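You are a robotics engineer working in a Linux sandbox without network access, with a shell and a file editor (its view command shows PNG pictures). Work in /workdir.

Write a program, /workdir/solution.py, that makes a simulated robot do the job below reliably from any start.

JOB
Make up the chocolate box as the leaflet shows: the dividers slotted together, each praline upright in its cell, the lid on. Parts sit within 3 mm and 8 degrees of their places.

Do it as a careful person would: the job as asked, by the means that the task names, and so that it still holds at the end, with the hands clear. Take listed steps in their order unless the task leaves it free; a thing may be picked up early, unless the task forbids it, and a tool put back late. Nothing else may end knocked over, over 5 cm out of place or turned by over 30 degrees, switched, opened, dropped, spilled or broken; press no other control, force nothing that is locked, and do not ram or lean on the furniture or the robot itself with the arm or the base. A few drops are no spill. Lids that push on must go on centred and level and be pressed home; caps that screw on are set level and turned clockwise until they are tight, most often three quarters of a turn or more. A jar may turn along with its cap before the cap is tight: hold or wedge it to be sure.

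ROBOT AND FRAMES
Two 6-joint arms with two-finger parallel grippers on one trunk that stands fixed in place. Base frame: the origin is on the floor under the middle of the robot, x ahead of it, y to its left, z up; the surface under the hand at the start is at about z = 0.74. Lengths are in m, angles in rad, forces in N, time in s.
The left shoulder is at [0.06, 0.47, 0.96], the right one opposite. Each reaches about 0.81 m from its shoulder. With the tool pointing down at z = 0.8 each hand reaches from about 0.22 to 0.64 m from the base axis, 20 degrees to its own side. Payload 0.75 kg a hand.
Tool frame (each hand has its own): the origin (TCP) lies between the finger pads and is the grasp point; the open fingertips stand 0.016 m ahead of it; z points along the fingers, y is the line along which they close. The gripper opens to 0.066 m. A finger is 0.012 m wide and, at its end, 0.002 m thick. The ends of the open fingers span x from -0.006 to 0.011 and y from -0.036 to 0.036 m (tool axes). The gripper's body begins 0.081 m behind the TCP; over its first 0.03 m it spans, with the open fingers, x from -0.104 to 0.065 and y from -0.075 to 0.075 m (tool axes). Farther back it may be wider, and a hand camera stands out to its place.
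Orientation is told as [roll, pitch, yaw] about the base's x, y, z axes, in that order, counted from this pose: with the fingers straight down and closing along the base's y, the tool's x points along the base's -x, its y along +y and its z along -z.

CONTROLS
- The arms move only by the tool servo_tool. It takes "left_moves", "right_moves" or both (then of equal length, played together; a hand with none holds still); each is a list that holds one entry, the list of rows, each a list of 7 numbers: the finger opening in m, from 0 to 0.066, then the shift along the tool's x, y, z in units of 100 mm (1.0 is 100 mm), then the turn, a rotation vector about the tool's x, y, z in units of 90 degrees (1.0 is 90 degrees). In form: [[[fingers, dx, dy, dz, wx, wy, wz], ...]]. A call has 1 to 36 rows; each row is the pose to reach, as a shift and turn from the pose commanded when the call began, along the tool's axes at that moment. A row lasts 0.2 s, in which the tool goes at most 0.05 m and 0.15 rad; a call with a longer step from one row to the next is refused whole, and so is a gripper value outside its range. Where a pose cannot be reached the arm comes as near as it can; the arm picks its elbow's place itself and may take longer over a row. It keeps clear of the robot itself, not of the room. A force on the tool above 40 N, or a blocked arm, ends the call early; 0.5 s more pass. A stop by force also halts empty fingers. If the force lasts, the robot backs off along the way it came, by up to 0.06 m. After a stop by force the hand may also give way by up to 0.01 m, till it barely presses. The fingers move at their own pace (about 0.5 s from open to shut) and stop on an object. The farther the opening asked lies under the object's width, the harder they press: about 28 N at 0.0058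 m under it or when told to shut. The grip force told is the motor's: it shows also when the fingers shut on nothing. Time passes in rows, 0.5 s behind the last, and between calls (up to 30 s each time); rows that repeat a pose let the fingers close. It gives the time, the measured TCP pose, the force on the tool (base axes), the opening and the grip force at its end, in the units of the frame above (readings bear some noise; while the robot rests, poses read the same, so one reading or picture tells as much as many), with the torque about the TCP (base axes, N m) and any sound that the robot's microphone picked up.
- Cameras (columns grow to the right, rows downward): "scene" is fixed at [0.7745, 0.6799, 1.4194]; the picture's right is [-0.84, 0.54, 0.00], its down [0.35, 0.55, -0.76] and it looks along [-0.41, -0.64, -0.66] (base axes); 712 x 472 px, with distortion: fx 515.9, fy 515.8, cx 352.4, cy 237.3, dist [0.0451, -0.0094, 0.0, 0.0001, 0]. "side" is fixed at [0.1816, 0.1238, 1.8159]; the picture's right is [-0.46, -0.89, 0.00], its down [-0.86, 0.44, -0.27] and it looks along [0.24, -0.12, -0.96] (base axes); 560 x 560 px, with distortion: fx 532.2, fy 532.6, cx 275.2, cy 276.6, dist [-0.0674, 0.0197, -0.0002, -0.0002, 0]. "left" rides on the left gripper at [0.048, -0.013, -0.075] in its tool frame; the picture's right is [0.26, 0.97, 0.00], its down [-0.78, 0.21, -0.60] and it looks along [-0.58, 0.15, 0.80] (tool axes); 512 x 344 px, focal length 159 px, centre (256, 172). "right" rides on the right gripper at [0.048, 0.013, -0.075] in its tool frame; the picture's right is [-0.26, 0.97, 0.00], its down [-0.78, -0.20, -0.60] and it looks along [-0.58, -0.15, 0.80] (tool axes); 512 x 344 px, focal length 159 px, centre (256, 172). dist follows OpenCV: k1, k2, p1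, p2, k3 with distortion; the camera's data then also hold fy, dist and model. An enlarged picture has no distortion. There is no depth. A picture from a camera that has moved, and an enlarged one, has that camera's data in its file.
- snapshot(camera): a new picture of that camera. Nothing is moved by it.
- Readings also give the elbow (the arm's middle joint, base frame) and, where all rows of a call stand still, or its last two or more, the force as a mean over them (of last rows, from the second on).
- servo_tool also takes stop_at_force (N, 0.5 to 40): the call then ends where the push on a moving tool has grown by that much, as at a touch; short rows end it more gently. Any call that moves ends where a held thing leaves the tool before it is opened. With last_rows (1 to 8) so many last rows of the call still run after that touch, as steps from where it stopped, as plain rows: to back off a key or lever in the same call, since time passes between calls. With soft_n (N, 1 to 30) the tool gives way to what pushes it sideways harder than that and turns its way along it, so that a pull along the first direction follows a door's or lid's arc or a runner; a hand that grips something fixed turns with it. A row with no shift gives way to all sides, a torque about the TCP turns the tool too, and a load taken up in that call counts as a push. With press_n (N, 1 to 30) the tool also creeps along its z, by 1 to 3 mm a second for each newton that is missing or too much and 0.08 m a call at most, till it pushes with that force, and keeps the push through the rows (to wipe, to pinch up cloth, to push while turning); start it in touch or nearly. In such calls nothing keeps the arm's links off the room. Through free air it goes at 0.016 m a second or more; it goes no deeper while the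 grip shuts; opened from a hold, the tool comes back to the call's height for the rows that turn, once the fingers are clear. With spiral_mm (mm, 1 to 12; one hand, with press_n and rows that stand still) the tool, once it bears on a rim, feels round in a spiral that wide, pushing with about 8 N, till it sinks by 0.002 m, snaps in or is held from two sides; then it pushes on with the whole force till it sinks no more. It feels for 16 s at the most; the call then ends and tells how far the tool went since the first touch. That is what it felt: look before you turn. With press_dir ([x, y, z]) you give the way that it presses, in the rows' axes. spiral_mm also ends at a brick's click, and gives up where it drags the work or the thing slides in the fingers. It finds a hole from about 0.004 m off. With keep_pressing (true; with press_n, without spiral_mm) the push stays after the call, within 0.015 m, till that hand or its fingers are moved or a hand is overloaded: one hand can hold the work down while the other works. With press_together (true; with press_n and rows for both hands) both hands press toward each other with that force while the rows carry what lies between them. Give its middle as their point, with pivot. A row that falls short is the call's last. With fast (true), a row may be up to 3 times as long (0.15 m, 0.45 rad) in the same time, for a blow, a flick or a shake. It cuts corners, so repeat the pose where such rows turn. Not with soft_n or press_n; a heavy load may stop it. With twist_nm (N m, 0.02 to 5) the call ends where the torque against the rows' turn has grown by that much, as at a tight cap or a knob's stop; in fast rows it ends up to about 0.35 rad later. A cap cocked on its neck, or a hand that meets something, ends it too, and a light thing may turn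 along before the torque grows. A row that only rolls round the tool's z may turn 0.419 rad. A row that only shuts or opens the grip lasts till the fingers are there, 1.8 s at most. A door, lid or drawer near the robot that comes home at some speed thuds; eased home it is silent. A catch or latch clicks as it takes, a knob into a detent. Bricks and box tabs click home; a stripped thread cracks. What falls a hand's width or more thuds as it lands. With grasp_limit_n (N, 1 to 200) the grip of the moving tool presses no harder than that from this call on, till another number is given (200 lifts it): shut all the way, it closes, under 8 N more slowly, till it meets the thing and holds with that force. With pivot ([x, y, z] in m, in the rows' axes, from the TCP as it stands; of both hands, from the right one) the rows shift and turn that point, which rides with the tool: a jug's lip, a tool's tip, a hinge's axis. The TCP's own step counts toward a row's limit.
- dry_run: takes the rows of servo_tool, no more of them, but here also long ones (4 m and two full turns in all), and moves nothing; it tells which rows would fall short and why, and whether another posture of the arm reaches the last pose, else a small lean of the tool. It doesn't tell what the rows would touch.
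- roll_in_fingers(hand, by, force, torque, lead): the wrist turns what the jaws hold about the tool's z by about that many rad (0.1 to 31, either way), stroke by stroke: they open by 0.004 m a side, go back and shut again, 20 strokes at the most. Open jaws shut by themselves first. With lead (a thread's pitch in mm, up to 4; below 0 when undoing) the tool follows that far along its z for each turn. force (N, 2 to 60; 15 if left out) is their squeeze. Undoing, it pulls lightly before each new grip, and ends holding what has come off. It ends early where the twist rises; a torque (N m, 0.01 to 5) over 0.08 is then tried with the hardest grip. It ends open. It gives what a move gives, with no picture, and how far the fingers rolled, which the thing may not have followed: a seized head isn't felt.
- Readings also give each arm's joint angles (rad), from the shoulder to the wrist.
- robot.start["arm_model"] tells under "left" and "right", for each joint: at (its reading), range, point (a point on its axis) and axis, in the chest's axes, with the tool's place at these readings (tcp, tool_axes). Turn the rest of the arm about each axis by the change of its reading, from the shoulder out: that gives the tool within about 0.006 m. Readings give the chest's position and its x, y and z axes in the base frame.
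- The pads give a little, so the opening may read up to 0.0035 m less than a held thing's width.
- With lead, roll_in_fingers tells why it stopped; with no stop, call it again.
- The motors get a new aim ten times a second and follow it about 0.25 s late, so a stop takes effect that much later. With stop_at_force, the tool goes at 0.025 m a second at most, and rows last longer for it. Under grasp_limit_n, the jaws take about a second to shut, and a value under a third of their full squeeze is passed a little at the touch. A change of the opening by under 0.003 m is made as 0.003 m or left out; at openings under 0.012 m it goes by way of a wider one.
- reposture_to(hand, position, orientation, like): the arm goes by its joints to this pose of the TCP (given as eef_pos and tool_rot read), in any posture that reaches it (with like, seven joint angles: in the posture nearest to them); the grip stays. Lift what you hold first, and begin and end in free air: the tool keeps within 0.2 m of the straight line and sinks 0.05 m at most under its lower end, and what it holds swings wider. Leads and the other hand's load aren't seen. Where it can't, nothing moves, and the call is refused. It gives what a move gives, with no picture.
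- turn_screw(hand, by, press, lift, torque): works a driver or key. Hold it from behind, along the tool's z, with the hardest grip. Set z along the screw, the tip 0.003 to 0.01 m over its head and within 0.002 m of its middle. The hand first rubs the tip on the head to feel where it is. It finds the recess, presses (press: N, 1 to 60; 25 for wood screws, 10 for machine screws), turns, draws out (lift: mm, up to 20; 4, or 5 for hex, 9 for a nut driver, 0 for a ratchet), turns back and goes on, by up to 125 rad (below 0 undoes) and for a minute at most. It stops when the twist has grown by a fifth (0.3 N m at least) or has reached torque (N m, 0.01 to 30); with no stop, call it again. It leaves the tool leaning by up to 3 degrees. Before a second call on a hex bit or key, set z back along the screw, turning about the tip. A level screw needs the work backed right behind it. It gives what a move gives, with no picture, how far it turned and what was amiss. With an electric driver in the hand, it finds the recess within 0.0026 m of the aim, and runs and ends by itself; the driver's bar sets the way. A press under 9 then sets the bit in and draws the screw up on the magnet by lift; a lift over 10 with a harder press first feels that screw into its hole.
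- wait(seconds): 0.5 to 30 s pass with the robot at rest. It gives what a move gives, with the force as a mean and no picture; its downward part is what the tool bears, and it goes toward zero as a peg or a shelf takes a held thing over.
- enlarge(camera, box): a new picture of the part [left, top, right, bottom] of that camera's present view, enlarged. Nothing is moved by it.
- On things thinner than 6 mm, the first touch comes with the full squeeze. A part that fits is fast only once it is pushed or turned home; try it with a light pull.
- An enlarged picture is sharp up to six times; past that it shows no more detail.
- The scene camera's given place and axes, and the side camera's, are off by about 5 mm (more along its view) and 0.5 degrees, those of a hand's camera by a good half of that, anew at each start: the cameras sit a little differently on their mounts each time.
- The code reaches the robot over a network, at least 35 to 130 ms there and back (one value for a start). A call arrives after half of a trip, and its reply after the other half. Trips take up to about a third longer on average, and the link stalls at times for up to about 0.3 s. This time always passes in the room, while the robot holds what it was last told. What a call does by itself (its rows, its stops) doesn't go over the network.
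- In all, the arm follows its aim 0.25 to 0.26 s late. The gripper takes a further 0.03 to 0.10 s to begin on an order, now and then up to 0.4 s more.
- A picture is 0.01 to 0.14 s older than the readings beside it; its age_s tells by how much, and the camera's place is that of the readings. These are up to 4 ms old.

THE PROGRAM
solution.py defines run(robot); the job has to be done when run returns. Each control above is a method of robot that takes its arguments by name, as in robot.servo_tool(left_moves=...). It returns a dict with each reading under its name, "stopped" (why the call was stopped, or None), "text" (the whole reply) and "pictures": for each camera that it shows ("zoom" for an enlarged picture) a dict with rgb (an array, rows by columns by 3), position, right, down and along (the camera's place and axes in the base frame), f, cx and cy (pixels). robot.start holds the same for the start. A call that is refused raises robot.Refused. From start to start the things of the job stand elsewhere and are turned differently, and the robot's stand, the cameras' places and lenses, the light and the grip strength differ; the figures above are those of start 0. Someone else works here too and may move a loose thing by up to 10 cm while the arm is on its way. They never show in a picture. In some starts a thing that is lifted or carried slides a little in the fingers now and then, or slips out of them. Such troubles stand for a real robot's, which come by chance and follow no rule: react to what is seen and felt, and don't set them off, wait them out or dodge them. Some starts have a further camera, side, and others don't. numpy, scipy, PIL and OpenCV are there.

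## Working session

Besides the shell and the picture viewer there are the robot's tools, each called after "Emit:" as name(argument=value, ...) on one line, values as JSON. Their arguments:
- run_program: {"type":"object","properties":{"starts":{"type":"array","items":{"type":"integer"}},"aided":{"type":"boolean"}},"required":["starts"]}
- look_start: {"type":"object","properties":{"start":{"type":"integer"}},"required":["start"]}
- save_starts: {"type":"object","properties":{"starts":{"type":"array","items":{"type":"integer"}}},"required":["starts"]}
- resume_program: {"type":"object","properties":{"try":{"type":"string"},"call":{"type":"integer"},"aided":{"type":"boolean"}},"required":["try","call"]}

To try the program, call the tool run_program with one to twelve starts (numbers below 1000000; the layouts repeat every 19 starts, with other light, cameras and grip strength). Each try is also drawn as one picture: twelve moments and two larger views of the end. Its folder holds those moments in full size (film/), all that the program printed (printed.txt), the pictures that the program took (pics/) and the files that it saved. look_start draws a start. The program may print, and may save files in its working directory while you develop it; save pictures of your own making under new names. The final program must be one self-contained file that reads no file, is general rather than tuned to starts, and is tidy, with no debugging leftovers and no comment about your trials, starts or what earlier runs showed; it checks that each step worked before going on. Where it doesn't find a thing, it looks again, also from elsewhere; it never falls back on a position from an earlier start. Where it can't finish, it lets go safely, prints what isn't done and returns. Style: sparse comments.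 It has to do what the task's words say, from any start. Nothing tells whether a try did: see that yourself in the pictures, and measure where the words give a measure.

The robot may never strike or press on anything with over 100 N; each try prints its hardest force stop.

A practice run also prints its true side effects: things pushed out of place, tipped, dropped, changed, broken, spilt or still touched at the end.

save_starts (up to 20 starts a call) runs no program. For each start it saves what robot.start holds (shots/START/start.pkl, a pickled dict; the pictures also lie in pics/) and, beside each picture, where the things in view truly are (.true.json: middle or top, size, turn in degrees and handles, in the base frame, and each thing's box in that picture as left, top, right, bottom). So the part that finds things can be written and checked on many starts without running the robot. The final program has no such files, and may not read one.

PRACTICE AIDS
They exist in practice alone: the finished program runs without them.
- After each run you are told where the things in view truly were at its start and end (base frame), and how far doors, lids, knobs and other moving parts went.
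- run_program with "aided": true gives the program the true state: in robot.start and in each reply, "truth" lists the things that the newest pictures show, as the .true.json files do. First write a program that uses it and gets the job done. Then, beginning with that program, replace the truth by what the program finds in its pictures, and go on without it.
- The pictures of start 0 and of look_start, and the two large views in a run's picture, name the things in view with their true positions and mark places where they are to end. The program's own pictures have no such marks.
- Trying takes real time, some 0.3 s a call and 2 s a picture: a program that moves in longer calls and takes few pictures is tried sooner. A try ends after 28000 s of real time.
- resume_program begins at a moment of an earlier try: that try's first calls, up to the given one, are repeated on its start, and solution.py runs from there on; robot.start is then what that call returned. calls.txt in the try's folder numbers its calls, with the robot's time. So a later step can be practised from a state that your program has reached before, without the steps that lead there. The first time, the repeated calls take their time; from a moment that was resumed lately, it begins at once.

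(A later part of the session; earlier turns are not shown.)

```bash
cd /workdir; cat src/70_table.py; cat src/40_arm.py; cat dev/fl.py; cat dev/ed.py
```

```text
# ---------------------------------------------------------------- what stands where; the box

TIP = 16 * MM
PAD = np.array([2.5 * MM, 0, TIP])
RESTING = (0.02, 0.02, 6 * MM, 5 * DEG, 5 * DEG, 0.2)
LEVEL = (0.02, 0.02, 0.7 * MM, 0.3 * DEG, 0.3 * DEG, 0.2)


def pinch(x, y, z, yaw, lean=0.0):
    """Tool pose with the fingertips at this point."""
    return Pose([x, y, z], pointing_down(yaw, lean)) @ Pose([0, 0, -TIP])


def apart(a, b):
    """Distance and angle between two poses of a thing whose ends are alike."""
    change = (b.inv @ turned_like(a, b)).vector
    return norm(change[:3]), norm(change[3:])


def both_ways(pose):
    return [pose, pose @ flat(0, 0, 0, np.pi)]


def hand_coloured(rgb):
    dark = ((rgb.max(-1) < 90) & (likeness(rgb, RED) < 0.5)).astype(np.uint8)
    return cv2.dilate(cv2.morphologyEx(dark, cv2.MORPH_OPEN, np.ones((3, 3))), np.ones((7, 7)))


class Table(Cell):
    def __init__(self, robot):
        super().__init__(robot)
        self.lid, self.dividers, self.sweets, self.packed = None, {LONG: [], SHORT: []}, [], []
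        self.holders, self.relief = [], None

    # ------------------------------------------------------------ finding

    def searches(self, arm, near):
        """Sets of pictures of a growing area."""
        views = []
        for side, slant in ((0, 0), (0.6, 0.3), (-0.6, 0.3)):
            if self.visit(arm, self.viewpoint(arm, near, 0.3, side, slant)):
                views.append(self.look(arm))
                yield views
        for each in self.arms:
            self.park(each)
        yield self.survey()

    def close_up(self, arm, shape, guess, stuffs, sigma, reach=(6, 3, 1.5, 1), others=()):
        view = self.zoom(arm, corners(shape, guess))
        fit = Fit([view], shape, guess, stuffs, sigma, reach, others=others)
        log('close',arm.side,view.n,fit.pose,round(fit.share,2),fit.count); keep(view,[(shape,fit.pose)],[fit])  #DBG
        return fit

    def clear_ground(self, *spared):
        things = [(self.box, 163, 83), (self.lid, 168, 88)]
        things += [(pose, kind.length, 20) for kind, poses in self.dividers.items() for pose in poses]
        clear = (self.front > 0) & (GRID[..., 0] < 0.72) & ~self.leaflet
        for pose, length, width in things:
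            if pose is not None and not any(pose is other for other in spared):
                clear &= ~footprint(pose, length + 20, width + 24)
        return clear

    def chart(self, spared=None):
        """Notes how high things stand on the table, but for the praline at spared."""
        heights = np.where(self.mats, BOARD, TABLE) + np.minimum(np.cumsum(self.leaflet, 0) * CELL * 2.2, 0.2)
        heights[~self.clear_ground(self.box) & (self.front > 0) & (GRID[..., 0] < 0.72) & ~self.leaflet] = BOARD + 0.04
        for pose in self.holders:
            heights[footprint(pose, 110, 36) & self.mats] = BOARD + 0.04
        heights[footprint(self.box, 169, 89)] = TABLE + RIM
        for point in self.sweets:
            if spared is None or norm(point - spared) > 0.012:
                heights[np.linalg.norm(GRID - point[:2], axis=-1) < 0.016] = point[2] + 0.013
        self.relief = heights.astype(np.float32)

    def clearance(self, tool, gap):
        points = tool @ np.vstack([finger_points(gap), HAND_POINTS])
        at = np.clip(np.round((points[:, :2] - GRID[0, 0]) / CELL).astype(int), 0, np.array(GRID.shape[:2]) - 1)
        return (points[:, 2] - self.relief[at[:, 0], at[:, 1]]).min()

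    def open_ground(self, arm):
        """Points between the shoulders on level ground with room round them, the handiest first."""
        ground = self.relief
        uneven = (cv2.morphologyEx(ground, cv2.MORPH_GRADIENT, np.ones((3, 3))) > 0) | (ground > BOARD + MM)
        uneven |= (self.front < 0.02) | (np.abs(GRID[..., 1]) > abs(arm.chain.shoulder[1]))
        room = cv2.distanceTransform((~uneven).astype(np.uint8), cv2.DIST_L2, 3) * CELL
        value = np.minimum(room, 0.07) - 2 * (np.linalg.norm(GRID - arm.chain.shoulder[:2], axis=-1) - 0.43) ** 2
        value -= 0.02 * np.abs(GRID[..., 1] - 0.25 * arm.outward) + (room < 0.02)
        for _ in range(6):
            at = np.unravel_index(value.argmax(), value.shape)
            value[np.linalg.norm(GRID - GRID[at], axis=-1) < 0.05] = -9
            yield np.r_[GRID[at], ground[at]]

    def let_go(self, arm):
        """Sets down what the hand still holds, and parks it."""
        if arm.opening == 0 and arm.gap > 0.3 * MM:
            self.chart()
            point = next(self.open_ground(arm))
            self.travel(arm, pinch(*point + UP * 0.017, arm.bearing(point)))
            arm.grip(0.04)
        self.rise(arm)
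        arm.opening = WIDE
        self.park(arm)

    def box_in(self, views):
        for guess in [self.box] + box_candidates(views, bool(self.packed)):
            fit = Fit(views, BOX, turned_like(guess, self.box), [RED], FREE, (8, 4, 2), 4 * MM, self.contents(guess))
            if fit.share > 0.55 and not (self.lid and norm(fit.pose.p - self.lid.p) < 0.06):
                return level(fit.pose, fit.pose.p[2])
        return None

    def find_box(self, arm):
        for views in self.searches(arm, self.box.p):
            guess = self.box_in(views)
            if guess:
                self.box = guess
                self.visit(arm, self.viewpoint(arm, guess.p + UP * RIM / 2, 0.22))
                fit = self.close_up(arm, BOX, guess, [RED], FREE, others=self.contents(guess))
                if fit.share > 0.7:
                    self.box = fit.pose
                    return
        raise Trouble("the box is not found")

    def sweets_in(self, views):
        views = [copy(view) for view in views]
        for view in views:
            view.hidden = view.hidden.copy()
            for shape, pose in ((BOX, self.box), (LID, self.lid)):
                if pose and view.depth(corners(shape, pose)).min() > 0:
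                    view.paint(view.hidden, corners(shape, pose))
        return praline_candidates(views, self.clear_ground())

    def contents(self, box):
        return [(shape, box @ place) for shape, place in self.packed]

    def lid_in(self, views):
        guesses = [guess + UP * rise for guess in lid_candidates(views)
                   for rise in ((0,) if norm(guess.p - self.box.p) > 0.1 else (0, 0.012, 0.024))]
        return Fit.best(views, LID, guesses, [RED, GOLD], RESTING, (8, 5, 3, 2), 4 * MM).pose if guesses else None

    def find_dividers(self, views, kind):
        self.dividers[kind] = []
        clear = self.clear_ground(self.lid) & (np.linalg.norm(GRID - self.left.chain.shoulder[:2], axis=-1) < 0.66)
        if self.lid:
            clear &= ~footprint(self.lid, 184, 60)
        guesses = divider_candidates(views, kind.length, clear)[:1 if kind is LONG else 3]
        self.dividers[kind] = [Fit(views, kind, guess, [SHINE], STANDING, (3, 2), 3 * MM).pose for guess in guesses]

    def take_stock(self):
        views = self.survey()
        own = [view for view in views if view.pose.p[1] > -0.05]
        self.front = table_front(views)
        self.mats, self.leaflet = ground_marks(views)
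        self.mats &= ~footprint(self.box, 185, 105)
        self.lid = self.lid_in(own)
        self.find_dividers(own, LONG)
        self.find_dividers(own, SHORT)
        self.holders = self.dividers[LONG] + self.dividers[SHORT]
        self.sweets = self.sweets_in(views)
        log('stock',.16-self.front[0,340],self.lid,list(self.dividers.values()),np.array(self.sweets)[:,:2].round(3).tolist())  #DBG

    # ------------------------------------------------------------ the box

    def standing_things(self):
        taken = ~self.clear_ground(self.box)
        for sweet in self.sweets[:9]:
            taken |= np.linalg.norm(GRID - sweet[:2], axis=-1) < 0.022
        return taken

    def work_spot(self):
        """A place on the bare table where both hands reach all of the box."""
        taken = (self.standing_things() | self.mats | (self.front < 4 * MM)).astype(np.float32)
        left, right = (arm.chain.shoulder[:2] for arm in self.arms)
        facing = np.arctan2(GRID[..., 1] - left[1], GRID[..., 0] - left[0])

        def score(mean):
            R = about_z(mean.yaw)[:2, :2]
            to_left = np.max([np.linalg.norm(GRID + R @ [x, 0] - left, axis=-1) for x in (-0.04, 0.04)], 0)
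            to_right = np.max([np.linalg.norm(GRID + R @ [x, y] - right, axis=-1)
                               for x in (-0.06, 0.06) for y in (-0.02, 0.02)], 0)
            cost = ((np.maximum(to_left - 0.53, 0) / 0.03) ** 2 + (np.maximum(to_right - 0.6, 0) / 0.06) ** 2
                    + (wrap(mean.yaw - facing, np.pi) / 0.8) ** 2)
            return 8 - cost - 3000 * mean(taken, border(163, 83, -99, 4)) - 30 * mean(taken, border(163, 83, -99, 14))

        value, spot = matches(score, TABLE, 1, 0, np.arange(0, 180, 7.5) * DEG)[0]
        log('spot',spot,value)  #DBG
        if value < -8:
            raise Trouble("there is no room for the box")
        return spot

    def bring_box(self, arm):
        for _ in range(6):
            try:
                self.find_box(arm)
                distance, angle = apart(self.box, self.spot)
                if distance < 0.012 and angle < 6 * DEG:
                    return
                self.carry_box(arm, self.spot)
            except Stopped:
                self.let_go(arm)
        raise Trouble("the box could not be brought within reach")

    def carry_box(self, arm, spot):
        walls = [(x, y, 0) for x in range(-50, 51, 20) for y in (-40.25, 40.25)] + cuboid((-80.25, 80.25), (-10, 10), (90,))
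        depth, opening = (8 * MM, 0.013) if self.packed else (14 * MM, 0.03)
        options = []
        for x, y, yaw in walls:
            for lean in np.arange(0, 0.65, 0.1):
                for back in (0, 180):
                    grip = pinch(x * MM, y * MM, RIM - depth, (yaw + back) * DEG, lean)
                    for goal in both_ways(spot) + [flat(*spot.p + [0.06, 0, 0], self.box.yaw)]:
                        stretch = max(arm.stretch(self.box @ grip), arm.stretch(goal @ grip))
                        cost = (np.hypot(x, y) / 50) ** 2 + (lean / 0.3) ** 2 + (max(stretch - 0.53, 0) / 0.03) ** 2
                        cost += abs(wrap(goal.yaw - self.box.yaw)) + 50 * (apart(goal, spot)[0] > 0.01)
                        options += [(cost, grip, goal)] if stretch < 0.58 else []
        options.sort(key=lambda option: option[0])
        for _, grip, goal in options:
            spin = wrap(goal.yaw - self.box.yaw)
            way = [flat(*(self.box.p + (goal.p - self.box.p) * k), self.box.yaw + spin * k) for k in np.linspace(0, 1, 7)]
            if all(arm.can(pose @ grip + UP * 0.03, 0.59) for pose in way):
                break
        else:
            raise Trouble("the box is out of reach")
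        taken = self.standing_things()
        lift = UP * (0.04 if any((footprint(pose, 175, 95) & taken).any() for pose in way) else 0.018)
        log('carry',grip,goal,lift)  #DBG
        arm.opening = 0.03
        self.travel(arm, self.box @ grip + UP * 0.03)
        fit = self.close_up(arm, BOX, self.box, [RED], STANDING, others=self.contents(self.box))
        arm.opening = opening
        if fit.share < 0.7:
            return
        arm.line(fit.pose @ grip + UP * 0.018, fit.pose @ grip)
        arm.trim(fit.pose @ grip, within=(1.5, 1.5, 1.5))
        arm.grip(0, grasp_limit_n=200)
        log('wall',arm.gap)  #DBG
        if 0.4 * MM < arm.gap < 4 * MM:
            arm.line(arm.pose + lift, *[pose @ grip + lift for pose in way[1:]])
            arm.line(goal @ grip + UP * MM, step=0.008)
            self.box = goal
        arm.grip(min(opening, 0.02))
        arm.line(arm.pose + UP * 0.035)
        arm.opening = WIDE

    def station(self):
        """Sets the right hand's camera beside the box."""
        for side in (0, 0.3, -0.3):
            pose = self.viewpoint(self.right, self.box.p + UP * RIM, 0.33, side, 0.45, ahead=0.45)
            self.right.opening = WIDE
            if pose and (norm(pose.p - self.right.pose.p) < 0.03 or self.visit(self.right, pose)):
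                return
        raise Trouble("there is no view of the box")

    def track_box(self, view, things=()):
        """The box's pose, if it is still near where it was last seen."""
        guess, others = level(self.box, TABLE), self.contents(self.box) + list(things)
        fit = Fit([view], BOX, guess, [RED], LEVEL, (8, 4, 2, 1), others=others)
        if fit.share < 0.72:
            nearby = [guess @ Pose(shift) for shift in np.array(cuboid((-9, 9), (-6, 6), (0,))) * MM]
            other = Fit.best([view], BOX, nearby, [RED], LEVEL, (8, 4, 2, 1), others=others)
            fit = other if other.count > fit.count else fit
        log('  watch',view.n,fit.pose,round(fit.share,2),fit.count); keep(view,[(BOX,fit.pose)],[fit])  #DBG
        return fit.pose if fit.share > 0.6 else None

    def watch(self, things=()):
        """Both hands' views of the box and of things at it, in the left arm's frame; None if the box is gone."""
        views, poses = [], []
        points = np.vstack([corners(BOX, self.box)] + [corners(*thing) for thing in things])
        for arm in self.arms:
            views.append(self.zoom(arm, points))
            poses.append(self.track_box(views[-1], things))
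            if poses[-1] is None:
                return None
        self.box = poses[0]
        views[1].pose = poses[0] @ poses[1].inv @ views[1].pose
        self.mask(views[1], self.right)
        views[1].hidden &= hand_coloured(views[1].rgb)
        return views

    def overlook(self, poses, things=()):
        """Watches the box and things in it (box axes), with the left hand at the first of poses() that it reaches."""
        for _ in range(3):
            self.left.opening = WIDE
            if any(pose and self.left.can(pose, 0.6) and self.visit(self.left, pose) for pose in poses()):
                views = self.watch([(shape, self.box @ place) for shape, place in things])
                if views:
                    return views
                self.recover_box()
        raise Trouble("the box is not seen")

    def recover_box(self):
        """Finds the box with the right hand and sets it back, while the left one waits aside."""
        self.park(self.left)
        self.bring_box(self.right)
        self.station()


# ---------------------------------------------------------------- arms

JOINTS = [0, 1, 3, 4, 5, 6]
WIDE = 0.066
WRIST = np.array([0, 0, -0.2])
BASE_FRONT, BASE_TOP, POST, TRUNK = 0.19, 0.855, 0.13, 0.14


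class Chain:
    """Kinematics of one arm."""

    def __init__(self, start, side):
        model = start["arm_model"][side]
        chest = Pose(start["chest position"], Rotation.from_matrix(np.array(start["chest axes"]).T).as_matrix())
        self.rest, self.limits = np.array(model["at"])[JOINTS], np.array(model["range"])[JOINTS]
        self.points = chest @ np.array(model["point"])[JOINTS]
        axes = np.array(model["axis"])[JOINTS] @ chest.R.T
        self.axes = axes / np.linalg.norm(axes, axis=1, keepdims=True)
        self.tool = chest @ Pose(model["tcp"], Rotation.from_matrix(np.array(model["tool_axes"]).T).as_matrix())
        self.shoulder = self.points[1]

    def frames(self, q):
        frames = [Pose()]
        for axis, point, angle in zip(self.axes, self.points, q - self.rest):
            R = turn(axis * angle)
            frames.append(frames[-1] @ Pose(point - R @ point, R))
        return frames

    def pose(self, q):
        return self.frames(q)[-1] @ self.tool

    def joints(self, goal, seed=None):
        if seed is None:
            swing, way = heading(goal @ WRIST - self.shoulder), self.axes[0, 2]
            q = np.array([way * swing, 0.5, 1.3, 0, 1.3, wrap(way * (swing + np.pi / 2 - heading(goal.R[:, 1])))])
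        else:
            q = np.array(seed)
        for _ in range(40):
            frames = self.frames(q)
            pose = frames[-1] @ self.tool
            miss = np.r_[goal.p - pose.p, turn_of(goal.R @ pose.R.T)]
            if np.abs(miss).max() < 1e-6:
                if seed is None:
                    q[5] = wrap(q[5])
                return q
            axes = np.array([f.R @ axis for f, axis in zip(frames, self.axes)])
            points = np.array([f @ point for f, point in zip(frames, self.points)])
            slopes = np.c_[np.cross(axes, pose.p - points), axes].T
            change = np.linalg.solve(slopes.T @ slopes + 1e-6 * np.eye(6), slopes.T @ miss)
            q += change * min(1, 0.4 / np.abs(change).max())
        return None


class Arm:
    """Moves by true poses: offsets hold the calibration; the aim leads each joint by its sag and friction."""

    def __init__(self, robot, side):
        self.robot, self.side, self.chain = robot, side, Chain(robot.start, side)
        self.outward = np.sign(self.chain.shoulder[1])
        self.offsets, self.way, self.learned = np.zeros(6), np.zeros(6), np.zeros((2, 6))
        self.opening = WIDE
        self.read(robot.start)
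        self.lens = View(robot.start["pictures"][side])
        self.balance = colour_balance(self.lens.rgb)
        self.given_mount = self.mount = self.chain.pose(self.q).inv @ self.lens.pose
        self.anchor()

    def read(self, reply):
        R = Rotation.from_euler("xyz", reply[self.side + "_tool_rot"]).as_matrix() @ pointing_down(0)
        self.q = np.array(reply[self.side + "_joint angles"])[JOINTS]
        exact = self.chain.joints(Pose(reply[self.side + "_eef_pos"], R), self.q)
        self.q = self.q if exact is None else exact
        self.gap = reply[self.side + "_finger_gap"]
        self.force = np.array(reply[self.side + "_wrist_force"])
        self.reply = reply

    @property
    def pose(self):
        return self.chain.pose(self.q + self.offsets)

    @property
    def camera(self):
        return self.pose @ self.mount

    def lead(self, q, way):
        out = norm((self.chain.pose(q) @ WRIST - self.chain.shoulder)[:2]) - 0.4
        sag = np.array([0, -0.8 - 3.3 * out, -0.48, 0, 0, 0])
        friction = np.array([0.1, 0.75 + 1.5 * out, 0.32, 0.2, 0.27, 0.22])
        return (sag + way * friction) * DEG + ((1 - way) * self.learned[0] + (1 + way) * self.learned[1]) / 2

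    def bearing(self, point):
        return heading(point - self.chain.shoulder)

    def stretch(self, pose):
        return norm(pose @ WRIST - self.chain.shoulder)

    def can(self, pose, most=0.58):
        """Whether the pose is within easy reach, clear of the robot's body and of the wrist's singular posture."""
        hand = pose @ HAND_POINTS
        at_body = (np.hypot(*(hand - self.chain.shoulder).T[:2]) < POST) | (np.hypot(*hand.T[:2]) < TRUNK)
        if self.stretch(pose) > most or (at_body | (hand[:, 0] < BASE_FRONT) & (hand[:, 2] < BASE_TOP)).any():
            return False
        q = self.chain.joints(pose)
        if q is None or q[4] <= 0.15:
            return False
        to_limits = ((q - self.offsets)[:, None] - self.chain.limits) * [1, -1]
        return bool((to_limits.min(1) > [0.12, 0.04, 0.12, 0.12, 0.12, 0.12]).all())

    def hulls(self):
        pose, frames = self.pose, self.chain.frames(self.q + self.offsets)
        cube = np.array(cuboid(*[(-0.045, 0.045)] * 3))
        forearm = np.vstack([frames[3] @ self.chain.points[2] + cube, pose @ WRIST + cube])
        return [pose @ hull for hull in finger_hulls(self.gap) + HAND_HULLS] + [forearm]

    def play(self, aims, **options):
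        """Plays joint aims as rows; tells whether they ran to their end."""
        for first in range(0, len(aims), 36):
            origin, rows = self.chain.pose(self.aim).inv, []
            for self.aim in aims[first:first + 36]:
                step = (origin @ self.chain.pose(self.aim)).vector
                rows.append([float(v) for v in (self.opening, *step[:3] * 10, *step[3:] * 2 / np.pi)])
            self.read(self.robot.servo_tool(**{self.side + "_moves": [rows]}, **options))
            shortfall = max(map(float, re.findall(r"short by ([\d.]+) m", self.reply["text"])), default=0)
            if 'out of reach' in self.reply['text']: log('SHORTFALL',[l for l in self.reply['text'].splitlines() if 'reach' in l])  #DBG
            if self.reply["stopped"] or shortfall > 2.5 * MM:
                log('STOP',self.side,self.reply["stopped"],self.force,self.reply['t'],self.pose)  #DBG
                return False
        return True

    def send(self, aims, **options):
        if not self.play(aims, **options):
            reason = self.reply["stopped"] or "out of reach"
            self.back_off()
            raise Stopped(f"the {self.side} arm was stopped: {reason}")

    def anchor(self):
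        """Rows count from a command that cannot be read; this sets it outright."""
        self.aim = self.q + self.lead(self.q, self.way)
        pose = self.chain.pose(self.aim)
        angles = Rotation.from_matrix(pose.R @ pointing_down(0)).as_euler("xyz")
        before=self.q  #DBG
        with suppress(self.robot.Refused):
            self.read(self.robot.reposture_to(hand=self.side, position=pose.p.tolist(), orientation=angles.tolist(),
                                              like=list(self.reply[self.side + "_joint angles"])))
        log('anchor',self.side,((self.q-before)/DEG).round(1),(self.learned/DEG).round(1).tolist(),self.reply['stopped'])  #DBG

    def back_off(self):
        start = self.aim = self.q
        end = self.chain.joints(self.chain.pose(start) + UP * 0.04, start)
        self.play([start + (end - start) * k / 6 for k in range(1, 7)] if end is not None else [start])
        self.way = np.sign(self.q - start) * (np.abs(self.q - start) > 0.3 * DEG)
        self.anchor()

    def learn(self, before):
        lag = self.aim - self.q - self.lead(self.q, self.way)
        for row, way in zip(self.learned, (-1, 1)):
            row += 0.3 * np.clip(lag, -0.6 * DEG, 0.6 * DEG) * (self.way == way) * ((self.q - before) * way > 0.25 * DEG)

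    def follow(self, path, **options):
        """Leads the joints along these true angles."""
        aims, aim, at, before = [], self.aim, self.q.copy(), self.q
        for q in path:
            q = q - self.offsets
            go = np.abs(q - at) > 0.1 * DEG
            self.way, at = np.where(go, np.sign(q - at), self.way), np.where(go, q, at)
            last, aim = aim, np.where(go, q + self.lead(q, self.way), aim)
            count = self.rows_between(last, aim, 0.048, 0.145)
            aims += [last + (aim - last) * k / count for k in range(1, count + 1)]
        self.send(aims, **options)
        self.learn(before)

    def rows_between(self, a, b, shift, angle):
        for count in range(1, 200):
            poses = [self.chain.pose(a + (b - a) * k / count) for k in range(count + 1)]
            steps = np.array([(p.inv @ q).vector for p, q in zip(poses, poses[1:])])
            if (np.linalg.norm(steps.reshape(-1, 2, 3), axis=-1) <= [shift, angle]).all():
                break
        return count

    def line(self, *goals, step=0.02, **options):
        path, q, at = [], self.q + self.offsets, self.pose
        for goal in goals:
            spin = turn_of(goal.R @ at.R.T)
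            count = int(max(norm(goal.p - at.p) / step, norm(spin) / min(0.12, 12 * step))) + 1
            for k in np.arange(1, count + 1) / count:
                q = self.chain.joints(Pose(at.p + (goal.p - at.p) * k, turn(spin * k) @ at.R), q)
                if q is None:
                    raise Trouble("a place is out of reach")
                path.append(q)
            at = goal
        self.follow(path, **options)

    def slopes(self, point):
        """How each joint moves a point of the tool outward, sideways and up, and how it turns the tool about z."""
        frames = self.chain.frames(self.q + self.offsets)
        axes = np.array([f.R @ axis for f, axis in zip(frames, self.chain.axes)])
        pivots = np.array([f @ pivot for f, pivot in zip(frames, self.chain.points)])
        R = about_z(self.bearing(self.pose.p))
        return np.c_[np.cross(axes, self.pose @ point - pivots) @ R, axes[:, 2]].T, R

    def trim(self, goal, point=(0, 0, 0), within=(0.6, 0.6, 1.2), tries=16):
        """Brings a point of the tool within so many mm (outward, sideways, up) of its goal.

        The joints stick and slip by about a millimetre, so it tries repeatedly and with as few as will do."""
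        within, extra = np.r_[np.array(within) * MM, 0.7 * DEG], np.zeros(6)
        trail=[]  #DBG
        for attempt in range(tries + 1):
            slopes, R = self.slopes(point)
            miss = np.r_[(goal @ point - self.pose @ point) @ R, turn_of(goal.R @ self.pose.R.T)[2]]
            trail.append(miss[:3]*1e3)  #DBG
            good = (np.abs(miss) < within * max(1, 2 * attempt / tries)).all()
            if good or attempt == tries or norm(miss[:3]) > 0.02:
                log('     trim',attempt,good,(miss/[MM,MM,MM,DEG]).round(1),np.min(trail,0).round(1),np.max(trail,0).round(1))  #DBG
                return good
            joints = np.array([4 if abs(slopes[0, 4]) > 0.11 else 2, 0, 1, 5])
            change, active = np.zeros(6), np.zeros(4, bool)
            for _ in range(3):
                active |= np.abs(miss - slopes @ change) > 0.9 * within
                change[joints[active]] = np.linalg.lstsq(slopes[active][:, joints[active]], miss[active], rcond=0.02)[0]
            change *= min(1, 1.5 * DEG / np.abs(change).max())
            before, self.way = self.q, np.sign(change)
            extra *= np.sign(extra) == self.way
            self.send([self.q + 0.8 * change + extra + self.lead(self.q, self.way)])
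            self.learn(before)
            stuck = (self.q - before) * self.way < 0.35 * np.abs(change)
            extra = stuck * np.clip(extra + self.way * np.array([0.07, 0.14, 0.1, 0, 0.13, 0.15]) * DEG, -DEG, DEG)

    def swing(self, goal, step=0.035, **options):
        a, b = self.q + self.offsets, self.chain.joints(goal)
        if b is None:
            raise Trouble("a place is out of reach")
        count = self.rows_between(a, b, step, 4 * step)
        self.follow([a + (b - a) * k / count for k in range(1, count + 1)], **options)

    def carry(self, goal):
        """Across at the greater of the two heights."""
        height = max(self.pose.p[2], goal.p[2])
        self.line(self.pose + UP * (height - self.pose.p[2]))
        self.swing(goal + UP * (height - goal.p[2]), step=0.025)
        self.line(goal)

    def grip(self, opening, **options):
        self.opening = opening
        self.send([self.aim], **options)

    def relax(self, opening, **options):
        """Moves the fingers with the joints aimed at the middle of their friction, where they creep least."""
        self.opening, self.way = opening, np.zeros(6)
        self.send([self.q + self.lead(self.q, self.way)], **options)

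import sys,glob,re
for f in sorted(glob.glob(f'/workdir/runs/{sys.argv[1]}*/log.txt')):
    print('==',f.split('/')[3]); line=''
    for l in open(f):
        l=re.sub(r' +',' ',l.strip())
        if l.startswith('DROP'): print(line) if line else 0; line=''; print(l)
        elif l.startswith('STRAY'):
            if line: print(line)
            m=re.match(r"STRAY (\[.*?\]) (\[.*?\]) \('TRUE', (.*)\)$",l); F=eval(m[2]); T=[t for t in eval(m[3]) or [] if abs(t[1][0])<82 and abs(t[1][1])<42]
            line='  '+(f"c{F[0][0]} {','.join(str(int(v)) for v in F[0][1])} t{F[0][2]}" if F else 'none')+' T'+(f"{','.join(str(int(v)) for v in T[0][1])} t{T[0][2]}" if T else '-')
        elif l.startswith('FISH'):
            n=[float(x) for x in re.findall(r'-?\d+\.?\d*',l)]; line+=f" | y{n[0]:.0f} g{n[1]:.0f} at {n[3]:.0f},{n[4]:.0f},{n[5]:.1f} err {n[6]:.1f},{n[7]:.1f},{n[8]:.1f}"
        elif l.startswith('shut'): line+=' shut '+l.split()[1]
        elif l.startswith('drawn'): line+=' drawn'
        elif l.startswith('STOP'): line+=' STOP'+l[5:6]
    if line: print(line)
import re
def sub(f,a,b):
    f='/workdir/src/'+f+('' if f.endswith('.py') else '.py'); s=open(f).read(); assert s.count(a)==1,(f,a,s.count(a)); open(f,'w').write(s.replace(a,b))
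def func(f,name,new):
    """replace a whole function or method"""
    f='/workdir/src/'+f+('' if f.endswith('.py') else '.py'); L=open(f).read().split('\n')
    i=[k for k,l in enumerate(L) if re.match(r'\s*def '+name+r'\(',l) and len(l)-len(l.lstrip())<=4]; assert len(i)==1,(name,i); i=i[0]
    ind=len(L[i])-len(L[i].lstrip()); j=i+1
    while j<len(L) and (not L[j].strip() or len(L[j])-len(L[j].lstrip())>ind): j+=1
    while not L[j-1].strip(): j-=1
    if new is None: L[i:j+(1 if ind else 2)]=[]
    else: L[i:j]=new.strip('\n').split('\n')
    open(f,'w').write('\n'.join(L))
```

```bash
cd /workdir; cat src/30_shapes.py; cat src/10_geom.py; cat dev/hdr.py
```

```text
# ---------------------------------------------------------------- the things (mm; origin in the middle of the underside)

TABLE = 0.74
BOARD = TABLE + 6 * MM
FLOOR = 3.2 * MM
RIM = 30 * MM
DIVIDER_HEIGHT = 21 * MM
LID_HEIGHT = 14 * MM


def cuboid(xs, ys, zs):
    return [(x, y, z) for x in xs for y in ys for z in zs]


def plate(outline):
    return Part([(x, y, z) for x, z in outline for y in (-1, 1)], GOLD)


def top_edge(x0, x1):
    return Part(cuboid((x0, x1), (-1, 1), (21, 21.02)), SHINE)


def tooth(x0, x1, bevel0, bevel1):
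    return [plate([(x0, 10.5), (x0, 18), (x0 + bevel0, 21), (x1 - bevel1, 21), (x1, 18), (x1, 10.5)]),
            top_edge(x0 + bevel0, x1 - bevel1)]


class Divider:
    """A kind of divider: its solids, its holder's, where it is pinched (mm) and how far askew it enters the box."""

    def __init__(self, parts, length, holder, along, depth, skew):
        self.parts, self.length, self.along, self.depth, self.skew = parts, length, along * MM, depth * MM, skew * DEG
        self.holder = [Part(cuboid((-holder, holder), (1.4 * s, 9.4 * s), (0, 6)), OTHER) for s in (-1, 1)]

    def __iter__(self):
        return iter(self.parts)


BOX = ([Part(cuboid((-81.5, 81.5), (39 * s, 41.5 * s), (0, 30)), RED) for s in (-1, 1)]
       + [Part(cuboid((79 * s, 81.5 * s), (-39, 39), (0, 30)), RED) for s in (-1, 1)]
       + [Part(cuboid((-79, 79), (-39, 39), (0, 4.4)), OTHER)])
LONG = Divider([plate([(-78.5, 0), (78.5, 0), (78.5, 10.5), (-78.5, 10.5)])] + tooth(-78.5, -41.35, 0, 1.35)
               + tooth(-38.65, -1.35, 1.35, 1.35) + tooth(1.35, 38.65, 1.35, 1.35) + tooth(41.35, 78.5, 1.35, 0),
               length=157, holder=47, along=-20, depth=9, skew=15)
SHORT = Divider([plate([(-38.5, 10.5), (38.5, 10.5), (38.5, 21), (-38.5, 21)]), top_edge(-38.5, 38.5)]
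                + [plate([(38.5 * s, 0), (2.7 * s, 0), (1.35 * s, 3), (1.35 * s, 10.5), (38.5 * s, 10.5)]) for s in (-1, 1)],
                length=77, holder=24, along=12, depth=7, skew=20)
LID = ([Part(cuboid((-84, 84), (-44, 44), (0, 14)), RED),
        Part(cuboid((-80.3, 80.3), (-40.3, 40.3), (14, 14.05)), OTHER),
        Part(cuboid((-84.3, 84.3), (-9, 9), (0.2, 14.3)), GOLD)]
       + [Part(cuboid((3 * s,), (-9, 9), (14, 25)) + cuboid((22 * s, 39 * s), (-9, 9), (14, 38)), GOLD) for s in (-1, 1)])


def lathe(profile, stuff):
    angles = np.arange(18) * 20 * DEG
    return Part([(r * np.cos(a), r * np.sin(a), z) for r, z in profile for a in angles], stuff)


# A praline's origin is the middle of its cup's rim.
CUP_HEIGHT = 11 * MM
DOMES = {RED: [(11.9, 0), (11.7, 3.5), (10.3, 7), (7, 9.1), (2, 9.8)],
         GOLD: [(12.2, 0), (12.1, 6.5), (11.1, 8.9), (8.5, 10)],
         BLUE: [(12.2, 0), (11.5, 2.9), (9, 6.9), (5.4, 9.8), (1.3, 11.3)],
         WHITE: [(12.3, 0), (12.1, 4.6), (10.9, 7.4), (7.5, 9), (3, 9.3)]}
PRALINE = {colour: [lathe([(10.7, -10.7), (13.3, 0)], CUP), lathe(dome, colour)] for colour, dome in DOMES.items()}


def fingertips(gap):
    return [Part([(x, s * (gap * 500 + y), z) for x, y, z in cuboid((-2.5, 7.6), (0, 1.45), (16,))
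                  + [(-11.4, 2.1, -14), (14.8, 2.1, -14), (-11.4, 14.7, -14), (13.5, 14.7, -14)]], DARK) for s in (-1, 1)]


def finger_hulls(gap):
    """Corner lists (m, tool axes) that enclose the fingers."""
    hulls = (cuboid((-3.3, 8.4), (-0.5, 2.2), (16.7,)) + cuboid((-19, 21), (3.5, 26), (-40,)),
             cuboid((-19, 20), (4, 24), (-36,)) + cuboid((-23, 29), (4.5, 27), (-47, -58))
             + cuboid((-23, 26), (4.5, 30), (-81,)))
    return [(np.array(hull) * MM + [0, gap / 2, 0]) * [1, s, 1] for hull in hulls for s in (-1, 1)]


HAND_HULLS = [np.array(cuboid((-104, 70), (-78, 78), (-62, -125))) * MM,
              np.array(cuboid((-70, 50), (-45, 45), (-125, -240))) * MM]
HAND_POINTS = np.array(cuboid(range(-104, 70, 13), range(-78, 79, 13), (-81,))
                       + cuboid((30, 50, 70), range(-39, 40, 13), (-64,))
                       + cuboid((-104, -60, 70), (-78, 0, 78), (-100, -125))
                       + cuboid((-70, 50), (-45, 45), range(-145, -250, -20))) * MM


def finger_points(gap):
    """Points on the fingers' outer edges (m, tool axes)."""
    return np.array([(x, s * (gap * 500 + y), 16 - h) for h in np.r_[0:20:0.5, 20:60:4] for s in (-1, 1)
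                     for x in (-2.5 - 0.3 * h, 2.5, 7.6 + 0.24 * h) for y in (0, 1.45 + 0.44 * h)]) * MM


"""Makes up the chocolate box: dividers, pralines, lid."""
import re
from collections import Counter
from contextlib import suppress
from copy import copy
from functools import cache, partial
from itertools import combinations, product

import cv2
import numpy as np
from scipy.optimize import least_squares
from scipy.spatial import ConvexHull
from scipy.spatial.transform import Rotation

MM = 1e-3
DEG = np.pi / 180
UP = np.array([0.0, 0.0, 1.0])


class Trouble(Exception):
    """A step did not work out."""


class Stopped(Trouble):
    """A move ended early; the hand has backed off."""


# ---------------------------------------------------------------- geometry

def turn(vector):
    return cv2.Rodrigues(np.array(vector, float))[0]


def turn_of(R):
    return Rotation.from_matrix(R).as_rotvec()


def about_z(angle):
    return turn([0, 0, angle])


def wrap(angle, period=2 * np.pi):
    return (angle + period / 2) % period - period / 2


def norm(v):
    return float(np.linalg.norm(v))


def heading(v):
    return float(np.arctan2(v[1], v[0]))


def pointing_down(yaw, lean=0.0):
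    """Tool axes that face along yaw, with the fingers leaning forward by lean."""
    return about_z(yaw) @ turn([0, -lean, 0]) @ np.diag([-1.0, 1.0, -1.0])


class Pose:
    def __init__(self, p=(0, 0, 0), R=np.eye(3)):
        self.p, self.R = np.array(p, float), np.array(R, float)

    def __matmul__(self, other):
        if isinstance(other, Pose):
            return Pose(self.p + self.R @ other.p, self.R @ other.R)
        return np.asarray(other, float) @ self.R.T + self.p

    def __add__(self, shift):
        return Pose(self.p + shift, self.R)

    @property
    def inv(self):
        return Pose(-self.R.T @ self.p, self.R.T)

    @property
    def yaw(self):
        return heading(self.R[:, 0])

    @property
    def tilt(self):
        return float(np.arccos(np.clip(self.R[2, 2], -1, 1)))

    @property
    def vector(self):
        return np.r_[self.p, turn_of(self.R)]


def moved(vector):
    return Pose(vector[:3], turn(vector[3:]))


def flat(x, y, z, yaw):
    return Pose([x, y, z], about_z(yaw))


import pickle,time
np.set_printoptions(suppress=True,linewidth=200,precision=2)
GM=[];LAG=[];TRIM=[];PICS=[];LOG=[]
Pose.__repr__=lambda s:'<%s %s>'%((s.p*1e3).round(1),np.degrees(turn_of(s.R)).round(1))
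def log(*a):
    LOG.append(' '.join(str(round(x,3)) if isinstance(x,float) else str(x) for x in a))
    try: open('log.txt','a').write(LOG[-1]+'\n')
    except Exception: pass
def _name(s):
    s=list(s)
    return [k for k,v in globals().items() if k.isupper() and (isinstance(v,list) or hasattr(v,'parts')) and k not in('PICS','LOG') and len(list(v))>1 and list(v)[0] is s[0]][:1]
def keep(view,items=(),fits=()):
    PICS[view.n].setdefault('drawn',[]).append(dict(pose=(view.pose.p,view.pose.R),items=[(_name(s),p.p,p.R) for s,p in items],marks=[e for f in fits for v,P,e,n in getattr(f,'marks',[]) if v is view]))
def dump(c,**kw):
    pickle.dump(dict(pics=PICS,lag=LAG,log=LOG,cal=[(a.offsets,a.mount.p,a.mount.R) for a in c.arms],box=c.box and (c.box.p,c.box.R),**kw),open('z.pkl','wb'))
def _truth(table):
    try: return table.robot.snapshot(camera='scene').get('truth') if 'truth' in table.robot.start else None
    except Exception: return None
def true_miss(table,colour,place):
    T=_truth(table)
    if not T: return ''
    b=[t for t in T if t['name']=='chocolate box']
    if not b: return 'nobox'
    B=turned_like(flat(*b[0]['centre'][:2],TABLE,b[0]['yaw']*DEG),table.box); B=flat(*B.p,B.yaw+np.clip(wrap(table.box.yaw-B.yaw),-.4*DEG,.4*DEG))
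    P=[(B.inv@np.array(t['centre'])-place.p,t['tilt']) for t in T if 'praline' in t['name']]
    p=min(P,key=lambda p:norm(p[0][:2]),default=None)
    S=[round(wrap(t['yaw']-b[0]['yaw']-90,180)) for t in T if 'short' in t['name'] and norm(np.array(t['centre'])-b[0]['centre'])<.06]
    return 'TRUE',p and ((p[0][:2]*1e3).round(1).tolist(),p[1]),S
def true_lid(table):
    return [(t['centre'],t['yaw'],t['tilt']) for t in _truth(table) or [] if t['name'] in('chocolate box','chocolate box lid')]
def true_stray(table,views,colours):
    T=_truth(table); out=None
    b=[t for t in T or [] if t['name']=='chocolate box']
    if b:
        B=turned_like(flat(*b[0]['centre'][:2],TABLE,b[0]['yaw']*DEG),table.box); B=flat(*B.p,B.yaw+np.clip(wrap(table.box.yaw-B.yaw),-.4*DEG,.4*DEG))
        out=[(t['name'][:4],(B.inv@np.array(t['centre'])*1e3).round().tolist(),t['tilt']) for t in T if 'praline' in t['name']]
        out=[o for o in out if abs(o[1][0])<130 and abs(o[1][1])<90 and all(norm(np.array(o[1])*MM-at.p)>.008 for s,at in table.packed if s in PRALINE.values())]
    PICS[views[0].n]['stray']=dict(ns=[v.n for v in views],poses=[(v.pose.p,v.pose.R) for v in views],colours=colours,packed=[(_name(s) or [c for c in PRALINE if PRALINE[c] is s],at.p,at.R) for s,at in table.packed],truth=out)
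    return 'TRUE',out
```

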